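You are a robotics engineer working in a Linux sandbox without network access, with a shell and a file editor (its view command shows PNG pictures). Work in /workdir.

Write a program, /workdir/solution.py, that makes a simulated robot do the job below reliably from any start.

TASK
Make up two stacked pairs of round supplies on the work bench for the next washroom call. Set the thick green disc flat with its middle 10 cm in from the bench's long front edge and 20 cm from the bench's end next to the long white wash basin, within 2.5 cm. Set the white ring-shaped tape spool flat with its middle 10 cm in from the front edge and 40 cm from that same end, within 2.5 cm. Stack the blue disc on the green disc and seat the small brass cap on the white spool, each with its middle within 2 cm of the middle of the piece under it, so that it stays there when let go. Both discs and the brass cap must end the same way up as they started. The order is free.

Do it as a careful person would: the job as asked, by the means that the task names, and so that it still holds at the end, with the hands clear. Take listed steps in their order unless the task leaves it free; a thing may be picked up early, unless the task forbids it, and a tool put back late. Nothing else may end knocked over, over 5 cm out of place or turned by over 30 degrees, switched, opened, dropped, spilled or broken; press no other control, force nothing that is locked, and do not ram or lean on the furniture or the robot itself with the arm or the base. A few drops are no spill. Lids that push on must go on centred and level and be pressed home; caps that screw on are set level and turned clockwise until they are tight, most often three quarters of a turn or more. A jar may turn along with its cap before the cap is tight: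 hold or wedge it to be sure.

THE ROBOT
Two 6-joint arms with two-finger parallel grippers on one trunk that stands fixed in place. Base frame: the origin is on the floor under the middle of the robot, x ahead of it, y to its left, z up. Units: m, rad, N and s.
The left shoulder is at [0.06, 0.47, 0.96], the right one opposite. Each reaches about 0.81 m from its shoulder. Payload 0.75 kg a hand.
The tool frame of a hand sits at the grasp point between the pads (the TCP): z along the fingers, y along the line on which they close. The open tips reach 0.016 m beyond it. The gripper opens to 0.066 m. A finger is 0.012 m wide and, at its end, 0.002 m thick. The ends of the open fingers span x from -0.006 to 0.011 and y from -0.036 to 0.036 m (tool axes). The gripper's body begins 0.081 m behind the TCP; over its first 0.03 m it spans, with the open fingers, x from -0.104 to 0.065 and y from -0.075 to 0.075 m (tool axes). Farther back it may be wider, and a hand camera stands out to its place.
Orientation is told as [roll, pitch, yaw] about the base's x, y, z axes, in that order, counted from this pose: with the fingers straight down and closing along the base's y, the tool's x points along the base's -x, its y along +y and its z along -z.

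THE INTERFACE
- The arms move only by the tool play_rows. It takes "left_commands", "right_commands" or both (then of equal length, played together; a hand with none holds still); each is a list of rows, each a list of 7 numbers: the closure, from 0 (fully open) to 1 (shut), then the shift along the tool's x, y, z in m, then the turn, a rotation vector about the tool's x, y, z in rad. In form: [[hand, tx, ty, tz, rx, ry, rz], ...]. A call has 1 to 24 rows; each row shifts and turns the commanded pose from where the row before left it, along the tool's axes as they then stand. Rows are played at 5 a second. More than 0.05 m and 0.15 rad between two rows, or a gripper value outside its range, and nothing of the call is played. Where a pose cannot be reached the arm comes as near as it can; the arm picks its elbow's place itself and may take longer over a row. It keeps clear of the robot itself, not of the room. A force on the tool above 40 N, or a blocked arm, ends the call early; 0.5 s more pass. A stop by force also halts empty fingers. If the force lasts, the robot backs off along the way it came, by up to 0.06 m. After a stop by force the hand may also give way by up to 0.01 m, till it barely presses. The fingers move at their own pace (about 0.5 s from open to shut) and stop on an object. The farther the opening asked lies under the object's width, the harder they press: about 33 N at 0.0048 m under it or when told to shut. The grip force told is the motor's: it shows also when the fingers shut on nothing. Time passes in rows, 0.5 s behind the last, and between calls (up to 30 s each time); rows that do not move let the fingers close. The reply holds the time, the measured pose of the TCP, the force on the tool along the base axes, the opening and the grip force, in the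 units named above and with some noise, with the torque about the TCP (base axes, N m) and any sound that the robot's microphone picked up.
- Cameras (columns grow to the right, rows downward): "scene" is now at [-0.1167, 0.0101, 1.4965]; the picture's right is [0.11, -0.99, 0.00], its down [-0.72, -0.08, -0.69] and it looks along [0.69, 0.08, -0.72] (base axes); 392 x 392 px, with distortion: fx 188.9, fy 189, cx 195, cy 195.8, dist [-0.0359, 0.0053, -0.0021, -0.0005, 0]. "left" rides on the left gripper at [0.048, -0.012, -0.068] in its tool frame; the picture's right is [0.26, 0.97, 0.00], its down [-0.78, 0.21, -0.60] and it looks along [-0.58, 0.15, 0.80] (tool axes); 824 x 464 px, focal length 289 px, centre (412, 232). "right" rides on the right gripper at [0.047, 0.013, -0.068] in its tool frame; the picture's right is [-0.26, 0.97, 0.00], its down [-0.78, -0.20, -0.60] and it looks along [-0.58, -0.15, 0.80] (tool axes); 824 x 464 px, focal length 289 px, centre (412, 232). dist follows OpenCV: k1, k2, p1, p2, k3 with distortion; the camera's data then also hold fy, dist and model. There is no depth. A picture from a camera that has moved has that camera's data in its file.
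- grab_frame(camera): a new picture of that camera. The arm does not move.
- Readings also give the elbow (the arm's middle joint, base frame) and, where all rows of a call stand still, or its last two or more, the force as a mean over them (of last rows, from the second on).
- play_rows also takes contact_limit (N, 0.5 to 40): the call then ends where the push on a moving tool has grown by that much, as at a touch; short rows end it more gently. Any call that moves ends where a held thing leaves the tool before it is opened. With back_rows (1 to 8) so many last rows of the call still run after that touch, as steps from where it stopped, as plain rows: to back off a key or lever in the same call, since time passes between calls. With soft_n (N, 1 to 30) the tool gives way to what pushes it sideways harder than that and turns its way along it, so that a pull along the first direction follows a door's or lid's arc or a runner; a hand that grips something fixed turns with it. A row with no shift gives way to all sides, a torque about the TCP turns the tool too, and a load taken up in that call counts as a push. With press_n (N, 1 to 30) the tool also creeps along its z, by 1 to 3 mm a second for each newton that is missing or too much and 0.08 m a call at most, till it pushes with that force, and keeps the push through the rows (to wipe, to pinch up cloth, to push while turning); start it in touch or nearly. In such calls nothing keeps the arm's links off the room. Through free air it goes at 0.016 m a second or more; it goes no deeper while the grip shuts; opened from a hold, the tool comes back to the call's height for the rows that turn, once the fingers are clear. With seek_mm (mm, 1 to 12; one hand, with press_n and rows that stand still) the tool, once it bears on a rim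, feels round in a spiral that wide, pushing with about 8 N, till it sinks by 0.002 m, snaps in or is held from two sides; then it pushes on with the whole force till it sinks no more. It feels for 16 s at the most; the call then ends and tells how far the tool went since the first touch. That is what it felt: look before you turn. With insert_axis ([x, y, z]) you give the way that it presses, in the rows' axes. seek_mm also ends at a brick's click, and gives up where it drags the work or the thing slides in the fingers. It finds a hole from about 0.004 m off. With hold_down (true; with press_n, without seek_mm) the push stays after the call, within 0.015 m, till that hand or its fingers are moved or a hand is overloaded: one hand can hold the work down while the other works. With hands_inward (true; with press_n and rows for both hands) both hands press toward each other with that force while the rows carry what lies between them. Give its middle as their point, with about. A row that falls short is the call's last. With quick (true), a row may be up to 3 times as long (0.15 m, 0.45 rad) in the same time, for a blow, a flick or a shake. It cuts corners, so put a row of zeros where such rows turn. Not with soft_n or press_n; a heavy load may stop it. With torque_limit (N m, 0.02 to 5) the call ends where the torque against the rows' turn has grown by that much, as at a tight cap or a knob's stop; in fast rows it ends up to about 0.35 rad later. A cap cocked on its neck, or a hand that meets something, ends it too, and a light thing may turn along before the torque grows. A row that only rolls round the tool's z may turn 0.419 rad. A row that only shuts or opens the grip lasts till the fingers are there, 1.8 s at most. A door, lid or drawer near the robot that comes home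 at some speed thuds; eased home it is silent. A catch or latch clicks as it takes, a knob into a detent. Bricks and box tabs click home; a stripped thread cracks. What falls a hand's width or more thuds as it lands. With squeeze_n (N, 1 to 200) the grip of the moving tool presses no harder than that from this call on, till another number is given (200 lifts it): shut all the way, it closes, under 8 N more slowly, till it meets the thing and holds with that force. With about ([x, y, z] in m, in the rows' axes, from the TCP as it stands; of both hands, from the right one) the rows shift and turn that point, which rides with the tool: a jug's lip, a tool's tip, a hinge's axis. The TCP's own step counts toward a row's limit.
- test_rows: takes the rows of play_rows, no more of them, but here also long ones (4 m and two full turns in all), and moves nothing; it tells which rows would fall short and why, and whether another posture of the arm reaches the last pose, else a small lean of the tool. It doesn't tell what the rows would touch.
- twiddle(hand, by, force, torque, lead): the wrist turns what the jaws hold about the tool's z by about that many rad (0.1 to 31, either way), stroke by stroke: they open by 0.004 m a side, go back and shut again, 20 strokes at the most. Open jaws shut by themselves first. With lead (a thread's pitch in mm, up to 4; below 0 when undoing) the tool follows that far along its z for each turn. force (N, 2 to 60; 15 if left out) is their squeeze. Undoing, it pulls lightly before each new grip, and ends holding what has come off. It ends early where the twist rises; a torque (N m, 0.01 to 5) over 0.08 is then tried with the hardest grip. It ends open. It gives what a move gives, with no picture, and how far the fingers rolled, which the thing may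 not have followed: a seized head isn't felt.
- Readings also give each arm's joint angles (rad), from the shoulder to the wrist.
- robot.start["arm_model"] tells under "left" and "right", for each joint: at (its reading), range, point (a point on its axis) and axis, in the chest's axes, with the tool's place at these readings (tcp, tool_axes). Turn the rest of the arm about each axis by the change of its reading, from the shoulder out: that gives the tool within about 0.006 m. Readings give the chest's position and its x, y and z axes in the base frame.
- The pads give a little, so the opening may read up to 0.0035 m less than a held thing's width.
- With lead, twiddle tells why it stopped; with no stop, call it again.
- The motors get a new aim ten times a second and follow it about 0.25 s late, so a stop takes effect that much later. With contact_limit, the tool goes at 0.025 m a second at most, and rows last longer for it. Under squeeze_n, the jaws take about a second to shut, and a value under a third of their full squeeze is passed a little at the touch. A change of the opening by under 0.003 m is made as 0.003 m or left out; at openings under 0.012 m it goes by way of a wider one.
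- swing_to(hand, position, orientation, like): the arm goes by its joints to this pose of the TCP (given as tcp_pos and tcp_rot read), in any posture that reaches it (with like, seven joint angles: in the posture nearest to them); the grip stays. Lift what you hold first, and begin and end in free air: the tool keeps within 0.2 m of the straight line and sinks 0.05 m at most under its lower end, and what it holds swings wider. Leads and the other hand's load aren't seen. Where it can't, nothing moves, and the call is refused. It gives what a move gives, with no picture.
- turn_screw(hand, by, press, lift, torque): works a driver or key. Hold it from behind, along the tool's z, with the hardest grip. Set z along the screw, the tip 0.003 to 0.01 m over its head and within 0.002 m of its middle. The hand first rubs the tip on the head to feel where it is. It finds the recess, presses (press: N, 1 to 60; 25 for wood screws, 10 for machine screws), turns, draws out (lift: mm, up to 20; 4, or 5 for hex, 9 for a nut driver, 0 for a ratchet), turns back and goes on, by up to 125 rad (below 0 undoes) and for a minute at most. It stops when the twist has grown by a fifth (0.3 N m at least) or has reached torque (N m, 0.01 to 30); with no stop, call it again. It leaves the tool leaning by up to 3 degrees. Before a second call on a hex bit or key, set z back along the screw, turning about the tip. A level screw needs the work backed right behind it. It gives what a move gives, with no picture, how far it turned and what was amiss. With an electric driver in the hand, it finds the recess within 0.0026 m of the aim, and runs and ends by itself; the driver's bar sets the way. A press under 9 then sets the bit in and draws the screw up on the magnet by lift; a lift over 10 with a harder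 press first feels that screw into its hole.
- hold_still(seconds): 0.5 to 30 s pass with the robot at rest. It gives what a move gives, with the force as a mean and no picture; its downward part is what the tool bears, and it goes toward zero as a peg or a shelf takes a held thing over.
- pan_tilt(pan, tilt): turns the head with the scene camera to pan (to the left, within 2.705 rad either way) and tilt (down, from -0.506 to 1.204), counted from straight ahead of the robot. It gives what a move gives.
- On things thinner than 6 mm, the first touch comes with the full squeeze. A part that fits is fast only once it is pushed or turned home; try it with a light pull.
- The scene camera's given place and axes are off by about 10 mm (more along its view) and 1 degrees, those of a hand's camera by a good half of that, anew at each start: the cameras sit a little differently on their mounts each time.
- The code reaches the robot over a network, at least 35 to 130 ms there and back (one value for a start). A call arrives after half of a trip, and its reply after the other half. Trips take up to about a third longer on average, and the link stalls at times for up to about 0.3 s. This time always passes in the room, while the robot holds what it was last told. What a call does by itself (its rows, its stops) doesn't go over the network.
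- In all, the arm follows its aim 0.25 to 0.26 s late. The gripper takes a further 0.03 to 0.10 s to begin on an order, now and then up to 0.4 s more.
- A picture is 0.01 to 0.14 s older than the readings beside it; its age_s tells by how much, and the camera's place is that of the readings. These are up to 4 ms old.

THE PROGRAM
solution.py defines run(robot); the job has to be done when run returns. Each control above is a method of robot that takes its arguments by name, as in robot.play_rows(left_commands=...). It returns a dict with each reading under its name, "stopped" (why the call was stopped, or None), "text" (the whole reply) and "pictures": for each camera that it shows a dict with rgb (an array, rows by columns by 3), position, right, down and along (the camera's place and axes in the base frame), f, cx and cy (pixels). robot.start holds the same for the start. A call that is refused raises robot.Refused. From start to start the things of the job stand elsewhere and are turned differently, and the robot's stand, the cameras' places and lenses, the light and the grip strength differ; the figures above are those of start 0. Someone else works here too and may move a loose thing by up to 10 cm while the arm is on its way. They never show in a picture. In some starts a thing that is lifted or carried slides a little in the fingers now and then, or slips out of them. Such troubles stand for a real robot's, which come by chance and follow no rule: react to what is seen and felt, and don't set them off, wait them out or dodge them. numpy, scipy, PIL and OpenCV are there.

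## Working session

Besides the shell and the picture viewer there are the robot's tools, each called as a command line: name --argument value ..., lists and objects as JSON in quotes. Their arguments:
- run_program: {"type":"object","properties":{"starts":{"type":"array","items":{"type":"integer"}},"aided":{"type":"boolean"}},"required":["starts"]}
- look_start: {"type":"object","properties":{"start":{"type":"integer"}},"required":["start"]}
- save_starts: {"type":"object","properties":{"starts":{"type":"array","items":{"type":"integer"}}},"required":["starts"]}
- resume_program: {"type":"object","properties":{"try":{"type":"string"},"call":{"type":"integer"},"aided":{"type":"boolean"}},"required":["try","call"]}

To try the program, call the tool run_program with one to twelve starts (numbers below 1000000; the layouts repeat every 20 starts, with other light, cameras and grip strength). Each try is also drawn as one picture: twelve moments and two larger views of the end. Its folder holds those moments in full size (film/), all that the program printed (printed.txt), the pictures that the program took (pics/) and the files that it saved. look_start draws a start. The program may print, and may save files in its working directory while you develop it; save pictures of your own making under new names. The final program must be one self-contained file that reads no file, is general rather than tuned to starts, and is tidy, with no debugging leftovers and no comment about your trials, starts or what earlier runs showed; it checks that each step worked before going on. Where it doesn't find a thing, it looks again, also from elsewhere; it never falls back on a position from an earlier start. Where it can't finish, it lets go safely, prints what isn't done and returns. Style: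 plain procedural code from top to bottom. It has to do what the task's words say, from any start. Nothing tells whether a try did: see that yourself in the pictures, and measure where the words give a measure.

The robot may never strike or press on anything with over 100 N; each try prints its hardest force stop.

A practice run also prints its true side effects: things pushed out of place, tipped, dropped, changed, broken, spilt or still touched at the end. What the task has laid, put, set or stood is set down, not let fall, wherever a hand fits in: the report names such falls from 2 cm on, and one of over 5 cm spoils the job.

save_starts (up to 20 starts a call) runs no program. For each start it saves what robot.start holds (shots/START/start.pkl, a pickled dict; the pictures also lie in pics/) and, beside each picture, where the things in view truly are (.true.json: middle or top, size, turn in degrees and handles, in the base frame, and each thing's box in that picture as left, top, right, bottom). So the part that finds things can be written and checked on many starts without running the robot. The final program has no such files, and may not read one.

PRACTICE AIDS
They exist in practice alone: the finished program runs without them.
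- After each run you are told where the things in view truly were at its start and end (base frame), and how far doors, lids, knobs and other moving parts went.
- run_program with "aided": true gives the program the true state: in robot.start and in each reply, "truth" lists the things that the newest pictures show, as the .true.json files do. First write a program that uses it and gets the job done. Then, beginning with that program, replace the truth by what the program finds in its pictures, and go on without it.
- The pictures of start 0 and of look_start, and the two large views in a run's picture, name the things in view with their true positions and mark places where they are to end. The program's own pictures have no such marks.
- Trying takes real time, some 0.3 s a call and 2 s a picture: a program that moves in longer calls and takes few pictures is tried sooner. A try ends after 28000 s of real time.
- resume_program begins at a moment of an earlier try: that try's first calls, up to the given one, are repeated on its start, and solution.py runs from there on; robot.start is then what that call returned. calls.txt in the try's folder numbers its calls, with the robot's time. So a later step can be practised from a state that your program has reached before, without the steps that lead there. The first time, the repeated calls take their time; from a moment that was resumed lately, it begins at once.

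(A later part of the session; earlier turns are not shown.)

```bash
cd /workdir; grep -B4 "PRINT Note: the .* slipped" runs/01[01]*/trace.txt | grep -v LOOK | cut -c1-250
```

```text
runs/010_start1/trace.txt-   46.5 move r [ 621.1 -136.2  880.8]  err [ 0.7  2.1 -0.5] elb 0.92 F [-20.6, -11.6, 0.9] op 0.066  
runs/010_start1/trace.txt-        opening 0 0.0499 20.1 [ 1.5 -0.2  0.3] 
runs/010_start1/trace.txt-   51.4 move r [ 619.4 -136.6  911.5]  err [-1.2  0.3 -9.7] elb 0.90 F [3.2, 1.6, 1.2] op 0.0 stopped in row 6 (right hand): the held thing left the tool; the comma 
runs/010_start1/trace.txt:PRINT Note: the green disc slipped out of the right hand.
--
runs/010_start1/trace.txt-  202.0 move r [600.7 -50.2 916. ] trim err [-1.  -0.9 -5.7] elb 0.63 F [-6.8, -4.6, -2.0] op 0.0411 stopped in row 2 (right hand): the force on the tool passed its limit  
runs/010_start1/trace.txt-      dq [-0.6 -5.   0.1] lag [ -0.6  31.5 -16.8] rise [-17.8   5.3 -13.8] fall [25.8 27.  -3.2]
runs/010_start1/trace.txt-  203.0 move r [600.7 -50.2 916. ] trim err [-0.3 -0.4 -3.3] elb 0.62 F [-16.7, -12.2, -7.1] op 0.0411  
runs/010_start1/trace.txt-  206.3 move r [ 600.4 -117.3  916.1]  err [ 1.  -0.6  1.8] elb 1.08 F [10.5, 6.0, 2.4] op 0.0 stopped in row 10 (right hand): the held thing left the tool; the comm 
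runs/010_start1/trace.txt:PRINT Note: the blue disc slipped out of the right hand.
--
runs/010_start3/trace.txt-   85.3 move l [596.3  76.4 900.7] trim err [0.1 1.1 1. ] elb 0.89 F [-2.0, 3.0, -9.8] op 0.0421  
runs/010_start3/trace.txt-   87.3 move l [546.6  22.1 900.8]  err [ 0.   0.8 -2.9] elb 0.95 F [23.1, -21.8, -0.9] op 0.0428  
runs/010_start3/trace.txt-   89.6 move l [546.6  22.1 886.8] trim err [-0.8 -0.3 12.1] elb 0.95 F [-3.2, 2.9, 0.0] op 0.0 stopped in row 1 (left hand): the held thing left the tool; the comman 
runs/010_start3/trace.txt:PRINT Note: the blue disc slipped out of the left hand.
--
runs/010_start3/trace.txt-        opening 0 0.0418 19.1 [ 1.7  1.2 -0.1] 
runs/010_start3/trace.txt-  167.1 move r [542.3  12.8 917.3]  err [ -0.1  -0.7 -15.9] elb 0.91 F [16.1, 15.5, -4.6] op 0.0418  
runs/010_start3/trace.txt-  168.5 move r [542.3  12.8 917.3]  err [ -1.5   0.1 -10.4] elb 0.91 F [10.3, 10.6, -6.1] op 0.0418  
runs/010_start3/trace.txt-  170.8 move r [542.3  12.8 917.3] trim err [0.7 0.7 6.6] elb 0.86 F [3.8, 5.2, 1.0] op 0.013 stopped in row 4 (right hand): the held thing left the tool; the comma 
runs/010_start3/trace.txt:PRINT Note: the blue disc slipped out of the right hand.
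--
runs/010_start9/trace.txt-   53.2 move l [656.   36.  902.5]  err [-0.3  0.3 -6.2] elb 0.70 F [7.8, -5.2, -7.3] op 0.0418  
runs/010_start9/trace.txt-      dq [ -1.2 -24.3  20.9] lag [60.8  9.5 -2.9] rise [16.9 -1.  -0.7] fall [59.8 10.1  4.5]
runs/010_start9/trace.txt-   54.2 move l [656.   36.  902.5] trim err [ 1.  -0.4  2.4] elb 0.67 F [0.2, 0.7, -9.6] op 0.0418  
runs/010_start9/trace.txt-   59.0 move l [544.7  27.5 903.6]  err [-0.2 -0.4  4. ] elb 1.36 F [1.9, -3.2, 0.1] op 0.0 stopped in row 15 (left hand): the held thing left the tool; the comma 
runs/010_start9/trace.txt:PRINT Note: the blue disc slipped out of the left hand.
--
runs/011_start13/trace.txt-        opening 0 0.019 17.9 [ 0.8 -0.7  0.3] 
runs/011_start13/trace.txt-  356.0 move l [548.2  69.  919. ]  err [-0.  -0.2 -2.6] elb 0.95 F [-0.2, 1.0, -8.6] op 0.019  
runs/011_start13/trace.txt-  358.8 move l [601.2 147.5 918.3]  err [ 1.1  2.7 -0.4] elb 0.95 F [8.3, -4.1, 2.1] op 0.0 stopped in row 9 (left hand): the held thing left the tool; the comman 
runs/011_start13/trace.txt:PRINT Note: the brass cap slipped out of the left hand.
--
runs/011_start14/trace.txt-        opening 0 0.0496 17.3 [ 0.4  1.5 -2. ] 
runs/011_start14/trace.txt-   47.6 move r [ 646.6 -181.9  905.1]  err [ -1.2  -1.7 -11.5] elb 0.90 F [3.2, 1.3, -7.5] op 0.0496  
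runs/011_start14/trace.txt-   49.0 move r [ 646.6 -181.9  905.1] trim err [ 0.4 -0.9  2.2] elb 0.85 F [-5.0, -1.9, -7.9] op 0.0496  
runs/011_start14/trace.txt-   51.5 move r [ 596.9 -114.5  904.9]  err [ 7.4 -9.6 -3.1] elb 0.96 F [-4.3, -1.9, -1.5] op 0.0077 stopped in row 7 (right hand): the held thing left the tool; the comma 
runs/011_start14/trace.txt:PRINT Note: the green disc slipped out of the right hand.
--
runs/011_start15/trace.txt-        opening 0 0.0188 19.2 [ 2.2 -1.1  1.5] 
runs/011_start15/trace.txt-  173.2 move l [539.9 164.7 915.2]  err [-0.5  1.5 -8.2] elb 1.56 F [0.1, -1.2, -9.6] op 0.0188  
runs/011_start15/trace.txt-  174.2 move l [539.9 164.7 915.2] trim err [ 0.4  1.2 -3.3] elb 1.55 F [1.0, -0.2, -8.8] op 0.0188  
runs/011_start15/trace.txt-  177.3 move l [607.   86.5 915.3]  err [-23.5  27.2   0.3] elb 1.18 F [4.1, -2.0, 1.8] op 0.0 stopped in row 10 (left hand): the held thing left the tool; the comma 
runs/011_start15/trace.txt:PRINT Note: the brass cap slipped out of the left hand.
--
runs/011_start16/trace.txt-        opening 0 0.0495 15.4 [ 1.7 -1.1  0.2] 
runs/011_start16/trace.txt-   44.4 move r [ 555.9 -251.9  903.6]  err [-1.5  0.7 -6. ] elb 1.64 F [1.1, 0.7, -10.1] op 0.0495  
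runs/011_start16/trace.txt-   45.4 move r [ 555.9 -251.9  903.6] trim err [-0.1  0.4  0.2] elb 1.61 F [-0.4, -0.5, -8.5] op 0.0495  
runs/011_start16/trace.txt-   48.3 move r [ 599.1 -112.2  903.4]  err [-17.1 -55.2   1.5] elb 1.29 F [2.6, 1.9, 1.8] op 0.0041 stopped in row 8 (right hand): the held thing left the tool; the comma 
runs/011_start16/trace.txt:PRINT Note: the green disc slipped out of the right hand.
--
runs/011_start16/trace.txt-  205.1 move l [556.1 151.5 884.4] trim err [1.1 0.6 0. ] elb 1.38 F [-15.4, 11.0, 1.6] op 0.0437  
runs/011_start16/trace.txt-        opening 0 0.0189 15.9 [ 1.5 -1.2  0.9] 
runs/011_start16/trace.txt-  210.8 move l [555.2 153.2 913.8]  err [ 0.8  1.9 -0.5] elb 1.35 F [-0.4, 0.4, 0.4] op 0.0 stopped in row 5 (left hand): the held thing left the tool; the comman 
runs/011_start16/trace.txt:PRINT Note: the brass cap slipped out of the left hand.
--
runs/011_start21/trace.txt-   93.8 move r [ 675.9 -259.3  916.2]  err [ -1.2  -0.6 -16.8] elb 0.88 F [-2.6, -1.0, -9.5] op 0.0492  
runs/011_start21/trace.txt-   95.2 move r [ 675.9 -259.3  916.2]  err [-0.3 -0.  -8.1] elb 0.89 F [31.6, 12.7, -0.2] op 0.0492  
runs/011_start21/trace.txt-   96.2 move r [ 675.9 -259.3  916.2] trim err [-0.3 -0.1 -1. ] elb 0.87 F [-4.7, -2.5, -9.2] op 0.0492  
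runs/011_start21/trace.txt-   99.5 move r [ 599.  -113.6  915.9]  err [  8.1 -14.6   0. ] elb 0.94 F [8.4, 5.8, 2.3] op 0.0289 stopped in row 13 (right hand): the held thing left the tool; the comm 
runs/011_start21/trace.txt:PRINT Note: the green disc slipped out of the right hand.
```

```bash
cd /workdir; sed -n 267,290p dev/bak1/p_do.py; echo ------; grep -n -A20 "def carry_height" dev/p_do.py; for s in 1 3 15; do echo == $s; for r in runs/01[01]_start$s runs/017_start$s; do echo $r; grep -A4 "opening 0 " $r/trace.txt | grep "move\|opening 0" | cut -c1-130 | head -9; done; done
```

```text
def carry_height(job, arm, origin, target):
    """How high the held piece has to go: low, but over all that stands along its way."""
    way = np.linspace(origin, target, 30)
    near = {other for point in way for other in crowding(job, arm.held, point, 0.03)}
    tops = [job.places[other][2] + PIECES[other].height + 0.014 for other in near]
    return max([arm.level + 0.02] + tops)


def carry(job, plan):
    """Lift the held piece a little, and bring it over its target."""
    arm = plan.arm
    origin = tcp_of(job, arm) + tool_axes(plan.tilt, plan.yaw_up) @ arm.held_at
    height = carry_height(job, arm, origin, plan.target)
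    lifted = raised(holding_pose(arm, origin, plan.tilt, plan.yaw_up), 0.75 * (height - origin[2]), 0.3 * (height - origin[2]))
    move(job, arm, lifted, tolerance=0.005, step=0.01)
    move(job, arm, holding_pose(arm, np.r_[plan.target[:2], height], plan.tilt, plan.yaw_down), tolerance=0.006, step=0.015)


def aim_held(job, plan):
    """See how the held piece sits in the hand now, and where exactly it is to go."""
    arm = plan.arm
    view = look(job, arm)
    if arm.held in view.found:
        arm.held_at = view.tool.T @ (view.found[arm.held].place - view.tcp)
------
312:def carry_height(job, arm, origin, target):
313-    """How high the held piece has to go: low, but over all that stands along its way."""
314-    way = np.linspace(origin, target, 30)
315-    near = {other for point in way for other in crowding(job, arm.held, point, 0.03)}
316-    tops = [job.places[other][2] + PIECES[other].height + 0.012 for other in near]
317-    return max([arm.level + 0.02] + tops)
318-
319-
320-def carry(job, plan):
321-    """Lift the held piece a little, and bring it over its target."""
322-    arm = plan.arm
323-    origin = tcp_of(job, arm) + tool_axes(plan.tilt, plan.yaw_up) @ arm.held_at
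324-    height = carry_height(job, arm, origin, plan.target)
325-    lifted = raised(holding_pose(arm, origin, plan.tilt, plan.yaw_up), 0.75 * (height - origin[2]), 0.3 * (height - origin[2]))
326-    move(job, arm, lifted, tolerance=0.005, step=0.01)
327-    move(job, arm, holding_pose(arm, np.r_[plan.target[:2], height], plan.tilt, plan.yaw_down), tolerance=0.006, step=0.015)
328-
329-
330-def aim_held(job, plan):
331-    """See how the held piece sits in the hand now, and where exactly it is to go."""
332-    arm = plan.arm
== 1
runs/010_start1
        opening 0 0.0499 20.1 [ 1.5 -0.2  0.3] 
   51.4 move r [ 619.4 -136.6  911.5]  err [-1.2  0.3 -9.7] elb 0.90 F [3.2, 1.6, 1.2] op 0.0 stopped in row 6 (right hand): the h
        opening 0.05 0.0504 0.1 [ 0.1 -0.3  0. ] 
   54.8 move r [ 614.1 -139.1  930.5]  err [1.3 1.2 6.2] elb 0.87 F [-1.2, 0.0, -9.5] op 0.0504  
        opening 0 0.0494 20.2 [ 2.  -0.1  0.2] 
   91.3 move r [ 617.2 -141.3  913.2]  err [ -2.4  -1.  -16.1] elb 0.93 F [-2.5, -0.7, -9.1] op 0.0494  
   92.7 move r [ 617.2 -141.3  913.2]  err [ 1.1 -0.4 -5.1] elb 0.92 F [1.8, 0.8, -7.7] op 0.0494  
   93.7 move r [ 617.2 -141.3  913.2] trim err [-1.5  0.7 -0.3] elb 0.90 F [-3.8, -1.7, -8.4] op 0.0494  
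   95.8 move r [ 598.8 -115.3  912.9]  err [0.3 0.3 0.3] elb 0.94 F [28.1, 17.8, 0.0] op 0.0473  
runs/017_start1
        opening 0 0.0491 19.7 [0.9 0.6 0.5] 
   51.0 move r [ 629.8 -222.5  910.1]  err [ 0.6  0.6 -7.7] elb 1.14 j4 0.0 j5 0.82 F [-2.9, -1.1, -9.4] op 0.0491  
   52.0 move r [ 629.8 -222.5  910.1] trim err [ 1.  -0.   2.4] elb 1.10 j4 0.0 j5 0.87 F [-4.2, -2.7, -8.7] op 0.0491  
   54.7 move r [ 600.5 -116.9  909.8]  err [-0.8  1.1 -0.8] elb 0.94 j4 0.0 j5 0.92 F [-23.9, -16.7, -4.0] op 0.0491  
        opening 0 0.04 20.3 [ 1.8 -0.6  0.6] 
   91.8 move l [571.7 377.1 909.5]  err [-0.7 -1.  -6.8] elb 1.77 j4 -0.0 j5 0.48 F [-0.5, 1.0, -8.7] op 0.04  
   92.8 move l [571.7 377.1 909.5] trim err [-1.1 -0.9 -3. ] elb 1.77 j4 -0.0 j5 0.48 F [1.8, -0.6, -8.3] op 0.04  
   98.2 move l [602.9  89.8 909.6]  err [-1.8 -0.9 -1.9] elb 0.96 j4 0.0 j5 0.79 F [-20.6, 14.6, -1.4] op 0.04  
        opening 0 0.019 20.2 [-1.   0.1 -0.8] 
== 3
runs/010_start3
        opening 0 0.0497 17.8 [1.1 0.4 0.6] 
   42.5 move r [ 640.9 -186.4  902.8]  err [ -1.5  -1.6 -11.8] elb 1.10 F [-1.5, -0.9, -9.9] op 0.0497  
   44.0 move r [ 640.9 -186.4  902.8]  err [ 0.   0.4 -3.9] elb 1.09 F [10.3, 4.7, -6.0] op 0.0497  
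   47.3 move r [596.2 -65.5 902.9]  err [-1.3  1.3  2.6] elb 0.87 F [-21.5, -16.7, -2.6] op 0.049  
        opening 0 0.0421 18.8 [ 1.4 -0.8  0.2] 
   82.5 move l [596.3  76.4 900.7]  err [ -1.2  -0.1 -14.7] elb 0.92 F [5.7, -5.8, -7.6] op 0.0421  
   83.9 move l [596.3  76.4 900.7]  err [ -1.    1.2 -11.8] elb 0.92 F [19.8, -15.4, -4.0] op 0.0421  
   85.3 move l [596.3  76.4 900.7] trim err [0.1 1.1 1. ] elb 0.89 F [-2.0, 3.0, -9.8] op 0.0421  
   87.3 move l [546.6  22.1 900.8]  err [ 0.   0.8 -2.9] elb 0.95 F [23.1, -21.8, -0.9] op 0.0428  
runs/017_start3
        opening 0 0.0497 17.4 [ 0.6  0.4 -0.1] 
   47.6 move r [ 640.6 -186.8  902.9]  err [ -1.4  -0.2 -11.7] elb 1.10 j4 0.0 j5 0.72 F [5.7, 2.0, -7.9] op 0.0497  
   49.0 move r [ 640.6 -186.8  902.9] trim err [-0.5 -0.8 -0.2] elb 1.05 j4 0.0 j5 0.78 F [-2.4, -1.5, -8.6] op 0.0493  
   52.0 move r [593.8 -66.1 903. ]  err [-1.8  3.2  2.1] elb 0.88 j4 0.0 j5 0.84 F [-20.3, -14.6, -1.0] op 0.0493  
        opening 0 0.0414 19.6 [1.8 0.  0.8] 
   89.2 move l [597.5  77.4 902. ]  err [ -1.1   0.3 -15.7] elb 0.93 j4 -0.0 j5 0.81 F [6.2, -5.1, -7.9] op 0.0414  
   90.6 move l [597.5  77.4 902. ]  err [-0.2  1.3 -7.7] elb 0.93 j4 -0.0 j5 0.81 F [22.2, -16.5, -2.5] op 0.0414  
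   91.6 move l [597.5  77.4 902. ] trim err [-0.8  1.9 -3.6] elb 0.91 j4 -0.0 j5 0.84 F [-2.9, 2.9, -8.5] op 0.0414  
   93.8 move l [545.6  21.5 902.1]  err [ 0.8  0.7 -3.3] elb 0.95 j4 -0.0 j5 0.81 F [16.3, -13.7, -4.4] op 0.0414  
== 15
runs/011_start15
        opening 0 0.049 18.7 [1.3 0.6 2. ] 
   47.9 move r [ 556.2 -213.5  903. ]  err [-0.1 -1.2 -8. ] elb 1.42 F [1.0, 1.2, -9.0] op 0.049  
   48.9 move r [ 556.2 -213.5  903. ] trim err [-1.3 -0.3 -4.1] elb 1.42 F [20.2, 8.5, -2.5] op 0.049  
   52.2 move r [ 596.2 -117.2  902.6]  err [-0.  -0.3  0.5] elb 0.84 F [-24.9, -15.7, -3.0] op 0.049  
        opening 0 0.04 17.9 [3.  1.7 0.3] 
   84.4 move l [544.9 332.2 914.9]  err [-0.6 -1.2 -5.6] elb 1.78 F [1.9, 0.0, -9.6] op 0.04  
   85.4 move l [544.9 332.2 914.9] trim err [-0.9  0.4 -3.7] elb 1.78 F [17.0, -5.2, -3.5] op 0.04  
   90.5 move l [598.3  89.9 914.6]  err [-1.8 -0.9  0.2] elb 0.83 F [-22.8, 16.9, -2.5] op 0.04  
        opening 0 0.0415 18.5 [0.9 1.8 1.2] 
runs/017_start15
        opening 0 0.049 19.0 [0.7 1.1 0.6] 
   49.1 move r [ 554.  -213.4  903.2]  err [-0.6 -0.5 -7.4] elb 1.52 j4 0.0 j5 0.66 F [1.1, 1.1, -9.4] op 0.049  
   50.1 move r [ 554.  -213.4  903.2] trim err [-0.5 -1.3 -3.7] elb 1.52 j4 0.0 j5 0.66 F [17.8, 8.5, -2.8] op 0.049  
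   53.4 move r [ 600.2 -116.9  903. ]  err [-1.3  1.3 -0. ] elb 0.96 j4 0.0 j5 0.89 F [-23.6, -14.4, -2.4] op 0.049  
        opening 0 0.0412 18.0 [ 0.3  0.3 -0.6] 
   87.5 move l [545.1 331.1 912.7]  err [-0.3  0.3 -5.3] elb 1.76 j4 -0.0 j5 0.58 F [2.9, 0.9, -9.3] op 0.0412  
   88.5 move l [545.1 331.1 912.7] trim err [ 0.   0.1 -2.5] elb 1.76 j4 -0.0 j5 0.59 F [0.7, -0.7, -9.9] op 0.0412  
   93.8 move l [603.3  88.7 912.4]  err [-1.1  1.3 -1.3] elb 0.73 j4 -0.0 j5 1.04 F [-24.1, 17.7, -3.0] op 0.04  
        opening 0 0.0415 18.7 [0.9 0.7 0.8] 
```

run_program --starts '[9,10,11,12,14,16,18,19,17,1,3,15]' --aided true

```text
start 9: the program ran to its end; ended at 444 s after 232 calls; force stops 0; side effects: none; picture: runs/018_start9/film.png
truly, at the start (base frame, m): rim block middle [0.602, -0.168, 0.871], turned 151.0 degrees; thread tape spool middle [0.562, 0.294, 0.867], turned 74.0 degrees; cistern tablet middle [0.664, 0.03, 0.869], turned 115.0 degrees; brass stop end middle [0.56, 0.229, 0.869], turned -51.0 degrees
truly, at the end (base frame, m): rim block middle [0.601, -0.061, 0.871], turned 169.0 degrees; thread tape spool middle [0.603, 0.142, 0.867], turned 62.0 degrees; cistern tablet middle [0.602, -0.059, 0.891], turned 119.0 degrees; brass stop end middle [0.604, 0.14, 0.884], turned -31.0 degrees
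truly, parts that move: kitchen scale tare button slides from 0 (shut) to 2 (open) mm: -0 at the start, -0 to -0 on the way, -0 at the end; floor cleaner trigger turns from 0 (shut) to 20 (open) degrees: -0 at the start, -0 to -0 on the way, -0 at the end; glass cleaner trigger turns from 0 (shut) to 20 (open) degrees: -0 at the start, -0 to -0 on the way, -0 at the end
Note: the green disc is not where it was.
Note: the blue disc slipped out of the right hand.
Note: the brass cap slipped out of the left hand.
Both stacks are in place.

start 10: the program ran to its end; ended at 243 s after 134 calls; force stops 0; side effects: none; picture: runs/018_start10/film.png
truly, at the start (base frame, m): rim block middle [0.629, -0.309, 0.871], turned 49.0 degrees; thread tape spool middle [0.553, 0.171, 0.867], turned -110.0 degrees; cistern tablet middle [0.639, -0.082, 0.869], turned -32.0 degrees; brass stop end middle [0.564, 0.099, 0.869], turned 154.0 degrees
truly, at the end (base frame, m): rim block middle [0.598, -0.158, 0.871], turned 63.0 degrees; thread tape spool middle [0.603, 0.04, 0.867], turned -117.0 degrees; cistern tablet middle [0.6, -0.157, 0.891], turned -50.0 degrees; brass stop end middle [0.602, 0.039, 0.884], turned 151.0 degrees
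truly, parts that move: floor cleaner trigger turns from 0 (shut) to 20 (open) degrees: -0 at the start, -0 to -0 on the way, -0 at the end; kitchen scale tare button slides from 0 (shut) to 2 (open) mm: -0 at the start, -0 to -0 on the way, -0 at the end; glass cleaner trigger turns from 0 (shut) to 20 (open) degrees: -0 at the start, -0 to -0 on the way, -0 at the end
Both stacks are in place.

start 11: the program ran to its end; ended at 346 s after 173 calls; force stops 0; side effects: none; picture: runs/018_start11/film.png
truly, at the start (base frame, m): rim block middle [0.536, -0.174, 0.871], turned 99.0 degrees; thread tape spool middle [0.577, 0.373, 0.867], turned -62.0 degrees; cistern tablet middle [0.678, 0.056, 0.869], turned -30.0 degrees; brass stop end middle [0.57, 0.28, 0.869], turned -168.0 degrees
truly, at the end (base frame, m): rim block middle [0.605, -0.062, 0.871], turned 110.0 degrees; thread tape spool middle [0.606, 0.148, 0.867], turned -83.0 degrees; cistern tablet middle [0.605, -0.063, 0.891], turned -64.0 degrees; brass stop end middle [0.608, 0.147, 0.884], turned -177.0 degrees
truly, parts that move: kitchen scale tare button slides from 0 (shut) to 2 (open) mm: -0 at the start, -0 to -0 on the way, -0 at the end; floor cleaner trigger turns from 0 (shut) to 20 (open) degrees: -0 at the start, -0 to -0 on the way, -0 at the end; glass cleaner trigger turns from 0 (shut) to 20 (open) degrees: -0 at the start, -0 to -0 on the way, -0 at the end; scrubber on-off key slides from 0 (shut) to 4 (open) mm: -0 at the start, -0 to -0 on the way, -0 at the end
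Both stacks are in place.

start 12: the program ran to its end; ended at 317 s after 171 calls; force stops 0; side effects: none; picture: runs/018_start12/film.png
truly, at the start (base frame, m): rim block middle [0.533, -0.206, 0.871], turned -1.0 degrees; thread tape spool middle [0.557, 0.353, 0.867], turned 170.0 degrees; cistern tablet middle [0.601, -0.048, 0.869], turned -175.0 degrees; brass stop end middle [0.574, 0.202, 0.869], turned 150.0 degrees
truly, at the end (base frame, m): rim block middle [0.605, -0.107, 0.871], turned 3.0 degrees; thread tape spool middle [0.605, 0.094, 0.867], turned 147.0 degrees; cistern tablet middle [0.605, -0.107, 0.891], turned -179.0 degrees; brass stop end middle [0.607, 0.092, 0.884], turned 138.0 degrees
truly, parts that move: floor cleaner trigger turns from 0 (shut) to 20 (open) degrees: -0 at the start, -0 to -0 on the way, -0 at the end; kitchen scale tare button slides from 0 (shut) to 2 (open) mm: -0 at the start, -0 to -0 on the way, -0 at the end; scrubber on-off key slides from 0 (shut) to 4 (open) mm: -0 at the start, -0 to -0 on the way, -0 at the end; scrubber brush turns from 0 (shut) to 360 (open) degrees: 0 at the start, 0 to 0 on the way, 0 at the end; glass cleaner trigger turns from 0 (shut) to 20 (open) degrees: -0 at the start, -0 to -0 on the way, -0 at the end
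Note: the brass cap is not where it was.
Both stacks are in place.

start 14: the program ran to its end; ended at 299 s after 169 calls; force stops 0; side effects: none; picture: runs/018_start14/film.png
truly, at the start (base frame, m): rim block middle [0.65, -0.179, 0.871], turned -117.0 degrees; thread tape spool middle [0.543, 0.266, 0.867], turned -92.0 degrees; cistern tablet middle [0.575, -0.022, 0.869], turned 70.0 degrees; brass stop end middle [0.533, 0.189, 0.869], turned 64.0 degrees
truly, at the end (base frame, m): rim block middle [0.599, -0.11, 0.871], turned -102.0 degrees; thread tape spool middle [0.605, 0.084, 0.867], turned -102.0 degrees; cistern tablet middle [0.599, -0.11, 0.891], turned 63.0 degrees; brass stop end middle [0.604, 0.08, 0.884], turned 60.0 degrees
truly, parts that move: kitchen scale tare button slides from 0 (shut) to 2 (open) mm: -0 at the start, -0 to -0 on the way, -0 at the end; floor cleaner trigger turns from 0 (shut) to 20 (open) degrees: -0 at the start, -0 to -0 on the way, -0 at the end; glass cleaner trigger turns from 0 (shut) to 20 (open) degrees: -0 at the start, -0 to -0 on the way, -0 at the end
Note: the green disc slipped out of the right hand.
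Both stacks are in place.

start 16: the program ran to its end; ended at 341 s after 192 calls; force stops 0; side effects: none; picture: runs/018_start16/film.png
truly, at the start (base frame, m): rim block middle [0.559, -0.25, 0.871], turned 174.0 degrees; thread tape spool middle [0.552, 0.2, 0.867], turned -98.0 degrees; cistern tablet middle [0.531, -0.028, 0.869], turned -109.0 degrees; brass stop end middle [0.556, 0.146, 0.869], turned -52.0 degrees
truly, at the end (base frame, m): rim block middle [0.603, -0.112, 0.871], turned -176.0 degrees; thread tape spool middle [0.603, 0.085, 0.867], turned -91.0 degrees; cistern tablet middle [0.606, -0.111, 0.891], turned -144.0 degrees; brass stop end middle [0.605, 0.085, 0.884], turned -55.0 degrees
truly, parts that move: floor cleaner trigger turns from 0 (shut) to 20 (open) degrees: -0 at the start, -0 to -0 on the way, -0 at the end; kitchen scale tare button slides from 0 (shut) to 2 (open) mm: -0 at the start, -0 to -0 on the way, -0 at the end; glass cleaner trigger turns from 0 (shut) to 20 (open) degrees: -0 at the start, -0 to -0 on the way, -0 at the end
Note: the blue disc is not where it was.
Both stacks are in place.

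start 18: the program ran to its end; ended at 256 s after 147 calls; force stops 0; side effects: none; picture: runs/018_start18/film.png
truly, at the start (base frame, m): rim block middle [0.645, -0.162, 0.871], turned 168.0 degrees; thread tape spool middle [0.569, 0.359, 0.867], turned 153.0 degrees; cistern tablet middle [0.613, 0.056, 0.869], turned -5.0 degrees; brass stop end middle [0.542, 0.271, 0.869], turned 133.0 degrees; strength tester pen middle [0.782, 0.222, 0.869], turned -90.0 degrees
truly, at the end (base frame, m): rim block middle [0.601, -0.057, 0.871], turned 177.0 degrees; thread tape spool middle [0.599, 0.142, 0.867], turned 132.0 degrees; cistern tablet middle [0.601, -0.058, 0.891], turned -3.0 degrees; brass stop end middle [0.599, 0.143, 0.884], turned 126.0 degrees
truly, parts that move: kitchen scale tare button slides from 0 (shut) to 2 (open) mm: -0 at the start, -0 to -0 on the way, -0 at the end; floor cleaner trigger turns from 0 (shut) to 20 (open) degrees: -0 at the start, -0 to -0 on the way, -0 at the end; glass cleaner trigger turns from 0 (shut) to 20 (open) degrees: -0 at the start, -0 to -0 on the way, -0 at the end; scrubber on-off key slides from 0 (shut) to 4 (open) mm: -0 at the start, -0 to -0 on the way, -0 at the end
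Both stacks are in place.

start 19: the program ran to its end; ended at 272 s after 136 calls; force stops 0; side effects: none; picture: runs/018_start19/film.png
truly, at the start (base frame, m): rim block middle [0.533, -0.165, 0.871], turned 35.0 degrees; work bench top [0.877, 0.5, 0.86], turned -90.0 degrees; thread tape spool middle [0.535, 0.321, 0.867], turned 113.0 degrees; cistern tablet middle [0.524, -0.062, 0.869], turned 119.0 degrees; brass stop end middle [0.55, 0.21, 0.869], turned 100.0 degrees
truly, at the end (base frame, m): rim block middle [0.6, -0.102, 0.871], turned 36.0 degrees; thread tape spool middle [0.606, 0.087, 0.867], turned 95.0 degrees; cistern tablet middle [0.6, -0.102, 0.891], turned 111.0 degrees; brass stop end middle [0.607, 0.087, 0.884], turned 92.0 degrees
truly, parts that move: floor cleaner trigger turns from 0 (shut) to 20 (open) degrees: -0 at the start, -0 to -0 on the way, -0 at the end; kitchen scale tare button slides from 0 (shut) to 2 (open) mm: -0 at the start, -0 to -0 on the way, -0 at the end; glass cleaner trigger turns from 0 (shut) to 20 (open) degrees: -0 at the start, -0 to -0 on the way, -0 at the end; scrubber on-off key slides from 0 (shut) to 4 (open) mm: -0 at the start, -0 to -0 on the way, -0 at the end
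Both stacks are in place.

start 17: the program ran to its end; ended at 469 s after 250 calls; force stops 2, the hardest at 40 N; side effects: none; picture: runs/018_start17/film.png
truly, at the start (base frame, m): rim block middle [0.642, -0.261, 0.871], turned -16.0 degrees; thread tape spool middle [0.552, 0.288, 0.867], turned 4.0 degrees; cistern tablet middle [0.656, -0.046, 0.869], turned 90.0 degrees; brass stop end middle [0.546, 0.135, 0.869], turned -114.0 degrees
truly, at the end (base frame, m): rim block middle [0.609, -0.12, 0.871], turned 2.0 degrees; thread tape spool middle [0.597, 0.088, 0.867], turned -11.0 degrees; cistern tablet middle [0.612, -0.118, 0.891], turned 90.0 degrees; brass stop end middle [0.599, 0.089, 0.884], turned -115.0 degrees
truly, parts that move: floor cleaner trigger turns from 0 (shut) to 20 (open) degrees: -0 at the start, -0 to -0 on the way, -0 at the end; kitchen scale tare button slides from 0 (shut) to 2 (open) mm: -0 at the start, -0 to -0 on the way, -0 at the end; glass cleaner trigger turns from 0 (shut) to 20 (open) degrees: -0 at the start, -0 to -0 on the way, -0 at the end; dosing pump slides from 0 (shut) to 30 (open) mm: -0 at the start, -0 to -0 on the way, -0 at the end
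Note: the blue disc slipped out of the left hand.
Note: the blue disc slipped out of the left hand.
Note: the blue disc slipped out of the right hand.
Both stacks are in place.

start 1: the program ran to its end; ended at 477 s after 281 calls; force stops 0; side effects: none; picture: runs/018_start1/film.png
truly, at the start (base frame, m): rim block middle [0.635, -0.219, 0.871], turned 86.0 degrees; thread tape spool middle [0.578, 0.376, 0.867], turned -173.0 degrees; cistern tablet middle [0.603, -0.042, 0.869], turned -118.0 degrees; brass stop end middle [0.603, 0.239, 0.869], turned 93.0 degrees
truly, at the end (base frame, m): rim block middle [0.602, -0.111, 0.871], turned 104.0 degrees; thread tape spool middle [0.607, 0.084, 0.867], turned 165.0 degrees; cistern tablet middle [0.605, -0.11, 0.891], turned -49.0 degrees; brass stop end middle [0.608, 0.082, 0.884], turned 84.0 degrees
truly, parts that move: floor cleaner trigger turns from 0 (shut) to 20 (open) degrees: -0 at the start, -0 to -0 on the way, -0 at the end; kitchen scale tare button slides from 0 (shut) to 2 (open) mm: -0 at the start, -0 to -0 on the way, -0 at the end; glass cleaner trigger turns from 0 (shut) to 20 (open) degrees: -0 at the start, -0 to -0 on the way, -0 at the end; scrubber on-off key slides from 0 (shut) to 4 (open) mm: -0 at the start, -0 to -0 on the way, -0 at the end; scrubber brush turns from 0 (shut) to 360 (open) degrees: 0 at the start, 0 to 0 on the way, 0 at the end; dosing pump slides from 0 (shut) to 30 (open) mm: -0 at the start, -0 to -0 on the way, -0 at the end
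Note: the brass cap slipped out of the left hand.
Note: the blue disc slipped out of the right hand.
Note: the blue disc slipped out of the right hand.
Both stacks are in place.

start 3: the program ran to its end; ended at 299 s after 153 calls; force stops 0; side effects: none; picture: runs/018_start3/film.png
truly, at the start (base frame, m): rim block middle [0.645, -0.182, 0.871], turned 100.0 degrees; thread tape spool middle [0.553, 0.407, 0.867], turned 73.0 degrees; cistern tablet middle [0.6, 0.073, 0.869], turned 162.0 degrees; brass stop end middle [0.549, 0.272, 0.869], turned -47.0 degrees
truly, at the end (base frame, m): rim block middle [0.601, -0.062, 0.871], turned 111.0 degrees; thread tape spool middle [0.602, 0.138, 0.867], turned 44.0 degrees; cistern tablet middle [0.602, -0.061, 0.891], turned 133.0 degrees; brass stop end middle [0.606, 0.135, 0.884], turned -59.0 degrees
truly, parts that move: kitchen scale tare button slides from 0 (shut) to 2 (open) mm: -0 at the start, -0 to -0 on the way, -0 at the end; floor cleaner trigger turns from 0 (shut) to 20 (open) degrees: -0 at the start, -0 to -0 on the way, -0 at the end; glass cleaner trigger turns from 0 (shut) to 20 (open) degrees: -0 at the start, -0 to -0 on the way, -0 at the end; scrubber brush turns from 0 (shut) to 360 (open) degrees: 0 at the start, 0 to 0 on the way, 0 at the end
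Note: the blue disc slipped out of the left hand.
Both stacks are in place.

start 15: the program ran to its end; ended at 236 s after 128 calls; force stops 0; side effects: none; picture: runs/018_start15/film.png
truly, at the start (base frame, m): rim block middle [0.558, -0.205, 0.871], turned 71.0 degrees; thread tape spool middle [0.551, 0.333, 0.867], turned -134.0 degrees; cistern tablet middle [0.57, 0.02, 0.869], turned 166.0 degrees; brass stop end middle [0.545, 0.166, 0.869], turned 8.0 degrees
truly, at the end (base frame, m): rim block middle [0.598, -0.112, 0.871], turned 76.0 degrees; thread tape spool middle [0.605, 0.087, 0.867], turned -149.0 degrees; cistern tablet middle [0.601, -0.112, 0.891], turned 156.0 degrees; brass stop end middle [0.605, 0.085, 0.884], turned 5.0 degrees
truly, parts that move: floor cleaner trigger turns from 0 (shut) to 20 (open) degrees: -0 at the start, -0 to -0 on the way, -0 at the end; kitchen scale tare button slides from 0 (shut) to 2 (open) mm: -0 at the start, -0 to -0 on the way, -0 at the end; glass cleaner trigger turns from 0 (shut) to 20 (open) degrees: -0 at the start, -0 to -0 on the way, -0 at the end; scrubber on-off key slides from 0 (shut) to 4 (open) mm: -0 at the start, -0 to -0 on the way, -0 at the end
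Both stacks are in place.
```

```bash
cd /workdir; for s in 17 1 9 12 16; do echo == $s; grep -n "PLAN\|PRINT\|TILT\|STOP\|TIPPED\|RIGHT" runs/018_start$s/trace.txt | cut -c1-210; done
```

```text
== 17
20:PLAN ('blue', 'right', array([654.1, -46.4, 866.7]), array([550.7, -27.9, 865.1]), None, 'tilt 45 yaw 35 42 cost 6.7')
28:PLAN ('blue', 'left', array([681.1,  20. , 861.4]), array([550.7, -27.9, 865.1]), None, 'tilt 55 yaw -36 -15 cost 13.8')
43:   82.3 move l [682.   34.4 904.6]  err [ -0.7   2.7 -19.7] elb 0.53 j4 0.1 j5 0.54 F [-26.9, 17.8, -0.9] op 0.042 STOP stopped in row 6 (left hand): the force on the tool passed its limit a 
45:   83.5 move l [682.   34.4 904.6]  err [ -0.5   2.3 -14.1] elb 0.54 j4 0.1 j5 0.53 F [-31.1, 19.8, 0.6] op 0.042 STOP stopped in row 4 (left hand): the force on the tool passed its limit a 
47:   85.6 move l [682.   34.4 904.6]  err [ 1.4 -0.5 -1.2] elb 0.52 j4 0.1 j5 0.52 F [-11.7, 7.5, -1.2] op 0.0244 STOP stopped in row 4 (left hand): the held thing left the tool; the comman 
48:PRINT Note: the blue disc slipped out of the left hand.
68:PLAN ('blue', 'left', array([689.8,  24.6, 872.2]), array([550.7, -27.9, 865.1]), None, 'tilt 55 yaw -35 -15 cost 13.7')
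92:  149.4 move l [541.9 -25.5 907.9]  err [60.8 26.8  0.9] elb 0.95 j4 -0.7 j5 0.45 F [5.3, -7.2, 1.2] op 0.0 STOP stopped in row 10 (left hand): the held thing left the tool; the comma 
93:PRINT Note: the blue disc slipped out of the left hand.
112:PLAN ('blue', 'left', array([637.8,   8. , 872.5]), array([550.7, -27.9, 865.1]), None, 'tilt 50 yaw -39 -60 cost 7.4')
134:PLAN ('green', 'right', array([ 653.2, -260. ,  866.9]), array([ 600.9, -107.8,  865.1]), None, 'tilt 30 yaw 19 34 cost 0.7')
160:PLAN ('spool', 'left', array([549.5, 286.8, 865.5]), array([600.4,  92.2, 865.1]), None, 'tilt 30 yaw -21 -35 cost 0.7')
185:PLAN ('blue', 'right', array([544.6, -31. , 865.8]), array([ 602.1, -107. ,  884.1]), 'green', 'tilt 30 yaw 42 34 cost 0.7')
202:  329.8 move r [ 597.3 -110.2  914.8]  err [-6.   7.2  0.2] elb 0.99 j4 -0.1 j5 0.87 F [16.6, 11.1, 2.9] op 0.018 STOP stopped in row 9 (right hand): the held thing left the tool; the comma 
203:PRINT Note: the blue disc slipped out of the right hand.
218:TIPPED? blue (array([563.6, -76.2, 870.2]), 'lean 1 az 140') 2.5s truth [([0.564, -0.083, 0.869], 0, 50.0)]
219:PLAN ('blue', 'right', array([563.6, -76.2, 861.2]), array([ 609.1, -111.8,  888.4]), 'green', 'tilt 30 yaw -7 33 cost 2.8')
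242:PLAN ('cap', 'left', array([544.7, 135.7, 862.8]), array([599.3,  92.2, 877. ]), 'spool', 'tilt 30 yaw -35 -35 cost 0.9')
265:PLAN None
285:PRINT Both stacks are in place.
== 1
20:PLAN ('green', 'right', array([ 633.8, -223.2,  863.1]), array([ 604.8, -112.9,  862. ]), None, 'tilt 30 yaw 23 33 cost 0.7')
46:PLAN ('spool', 'left', array([584.7, 379.1, 861.3]), array([607.8,  87.1, 862. ]), None, 'tilt 35 yaw -10 -35 cost 1.5')
71:PLAN ('cap', 'left', array([605.6, 238.9, 858.4]), array([610.8,  84.9, 874.8]), 'spool', 'tilt 35 yaw -23 -35 cost 1.9')
81:  132.2 move l [607.2  87.5 910.3]  err [-2.4 71.2 -1.2] elb 1.20 j4 -0.0 j5 0.70 F [1.7, -0.7, 1.0] op 0.0 STOP stopped in row 8 (left hand): the held thing left the tool; the comman 
82:PRINT Note: the brass cap slipped out of the left hand.
98:PLAN ('cap', 'left', array([609.3, 182.8, 859. ]), array([608.8,  78.4, 874.8]), 'spool', 'tilt 35 yaw -28 -36 cost 2.3')
121:PLAN ('blue', 'right', array([609.2, -41.2, 859.1]), array([556. , -32.1, 862. ]), None, 'tilt 45 yaw 8 41 cost 10.9')
149:PLAN ('blue', 'right', array([556.1, -32.3, 857.3]), array([ 606. , -111.6,  879.8]), 'green', 'tilt 30 yaw 41 33 cost 1.2')
160:  263.0 move r [ 600.8 -115.   913. ]  err [ 0.8 -0.1  0.2] elb 0.94 j4 -0.0 j5 0.92 F [3.6, 1.8, 2.0] op 0.0 STOP stopped in row 9 (right hand): the held thing left the tool; the comma 
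161:PRINT Note: the blue disc slipped out of the right hand.
177:PLAN ('blue', 'right', array([587.7, -93. , 859.9]), array([556. , -32.1, 862. ]), None, 'tilt 35 yaw -9 41 cost 6.2')
201:PLAN ('green', 'right', array([ 622. , -130.6,  859.2]), array([ 604.8, -112.9,  862. ]), None, 'tilt 30 yaw 31 33 cost 0.8')
223:PLAN ('blue', 'right', array([558.3, -31.7, 857.8]), array([ 605.3, -112.3,  880.1]), 'green', 'tilt 30 yaw 41 33 cost 1.2')
232:  372.0 move r [553.1 -38.  913.3]  err [-0.2 -1.1 -1.4] elb 0.82 j4 0.0 j5 1.00 F [2.9, 2.0, 0.5] op 0.0 STOP stopped in row 6 (right hand): the held thing left the tool; the comma 
233:PRINT Note: the blue disc slipped out of the right hand.
250:PLAN ('blue', 'right', array([557.9, -41.9, 859.4]), array([ 606.3, -113.8,  881.1]), 'green', 'tilt 30 yaw 41 33 cost 0.9')
279:PLAN None
301:PRINT Both stacks are in place.
== 9
20:PLAN ('blue', 'left', array([659.5,  28.8, 867.9]), array([552.5,  21.3, 865.7]), None, 'tilt 50 yaw -36 -27 cost 8.5')
53:PLAN ('green', 'right', array([ 606.9, -171.8,  865.3]), array([602.3, -58.8, 865.7]), None, 'tilt 35 yaw 29 37 cost 1.6')
60:PRINT Note: the green disc is not where it was.
76:PLAN ('green', 'right', array([ 670.7, -216.8,  865.4]), array([602.3, -58.8, 865.7]), None, 'tilt 35 yaw 23 37 cost 1.7')
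101:PLAN ('spool', 'left', array([563.6, 290.8, 866.4]), array([602.8, 141.2, 865.7]), None, 'tilt 25 yaw -20 -31 cost 0.2')
124:PLAN ('blue', 'right', array([554.4,  21.3, 864.3]), array([601. , -57.2, 887.2]), 'green', 'tilt 40 yaw 45 37 cost 2.8')
136:  221.9 move r [596.7 -60.5 921.2]  err [-5.1  6.1 -2.6] elb 1.01 j4 0.0 j5 0.65 F [5.2, 4.7, 1.4] op 0.0 STOP stopped in row 8 (right hand): the held thing left the tool; the comma 
137:PRINT Note: the blue disc slipped out of the right hand.
153:TIPPED? blue (array([572.6, -16.5, 874.4]), 'lean 0 az -67') 2.1s truth [([0.573, -0.022, 0.869], 0, 120.0)]
154:PLAN ('blue', 'left', array([572.6, -16.5, 865.4]), array([599.5, -57.1, 888.6]), 'green', 'tilt 50 yaw -44 -44 cost 10.2')
185:PLAN ('cap', 'left', array([564.1, 226.6, 861.1]), array([600.8, 142.5, 880.4]), 'spool', 'tilt 25 yaw -26 -31 cost 0.2')
196:  314.1 move l [558.2 231.3 916.6]  err [ 0.   2.1 -0.8] elb 1.48 j4 0.0 j5 0.77 F [-1.5, 0.0, 0.1] op 0.0 STOP stopped in row 5 (left hand): the held thing left the tool; the comman 
197:PRINT Note: the brass cap slipped out of the left hand.
213:PLAN ('cap', 'left', array([557. , 230.8, 863.1]), array([605.8, 140. , 879.8]), 'spool', 'tilt 25 yaw -26 -31 cost 0.3')
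235:PLAN None
253:TIPPED? cap (array([606.8, 138.9, 887.5]), 'lean 0 az 147') 25.3s truth [([0.604, 0.14, 0.884], 0, -31.0)]
257:PRINT Both stacks are in place.
== 12
20:PLAN ('spool', 'left', array([563.5, 352.5, 862.2]), array([605.8,  91.1, 863.7]), None, 'tilt 30 yaw -13 -35 cost 1.1')
44:PLAN ('cap', 'left', array([577.1, 196.4, 859.3]), array([607.6,  90.7, 874.9]), 'spool', 'tilt 35 yaw -28 -35 cost 1.5')
52:PRINT Note: the brass cap is not where it was.
69:PLAN ('cap', 'left', array([647.3, 194.8, 855.8]), array([605.2,  87.8, 871.3]), 'spool', 'tilt 35 yaw -25 -35 cost 1.6')
92:PLAN ('blue', 'right', array([605.4, -53.7, 859.1]), array([555.3, -28.7, 863.7]), None, 'tilt 35 yaw 37 42 cost 2.2')
123:PLAN ('green', 'right', array([ 534.8, -206. ,  866.3]), array([ 604.9, -108.9,  863.7]), None, 'tilt 30 yaw 29 34 cost 0.7')
144:PLAN ('blue', 'right', array([558.8, -26.3, 863.8]), array([ 607.8, -106.1,  886.4]), 'green', 'tilt 35 yaw 42 34 cost 1.5')
166:PLAN None
182:TIPPED? cap (array([608.9,  89.1, 885.1]), 'lean 0 az 5') 25.7s truth [([0.607, 0.092, 0.884], 0, 138.0)]
186:PRINT Both stacks are in place.
== 16
20:PLAN ('green', 'right', array([ 560.2, -249.7,  863.8]), array([ 603.6, -109.4,  861.7]), None, 'tilt 30 yaw 24 34 cost 0.7')
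45:PLAN ('spool', 'left', array([555.1, 203.5, 860.6]), array([604.9,  90.6, 861.7]), None, 'tilt 30 yaw -43 -35 cost 1.4')
72:PLAN ('blue', 'right', array([537. , -25. , 860.4]), array([ 604.6, -109.9,  884. ]), 'green', 'tilt 30 yaw 43 33 cost 0.7')
79:PRINT Note: the blue disc is not where it was.
106:PLAN ('cap', 'left', array([559.4, 149.6, 860.8]), array([604.2,  87.4, 876.8]), 'spool', 'tilt 35 yaw -33 -35 cost 1.5')
133:PLAN ('blue', 'right', array([612.9, -45.6, 859.7]), array([554.1, -29.1, 861.7]), None, 'tilt 40 yaw 68 42 cost 10.3')
164:PLAN ('blue', 'right', array([555.4, -29.3, 862.4]), array([ 602.1, -109.1,  885.3]), 'green', 'tilt 30 yaw 42 34 cost 0.8')
190:PLAN None
209:PRINT Both stacks are in place.
```

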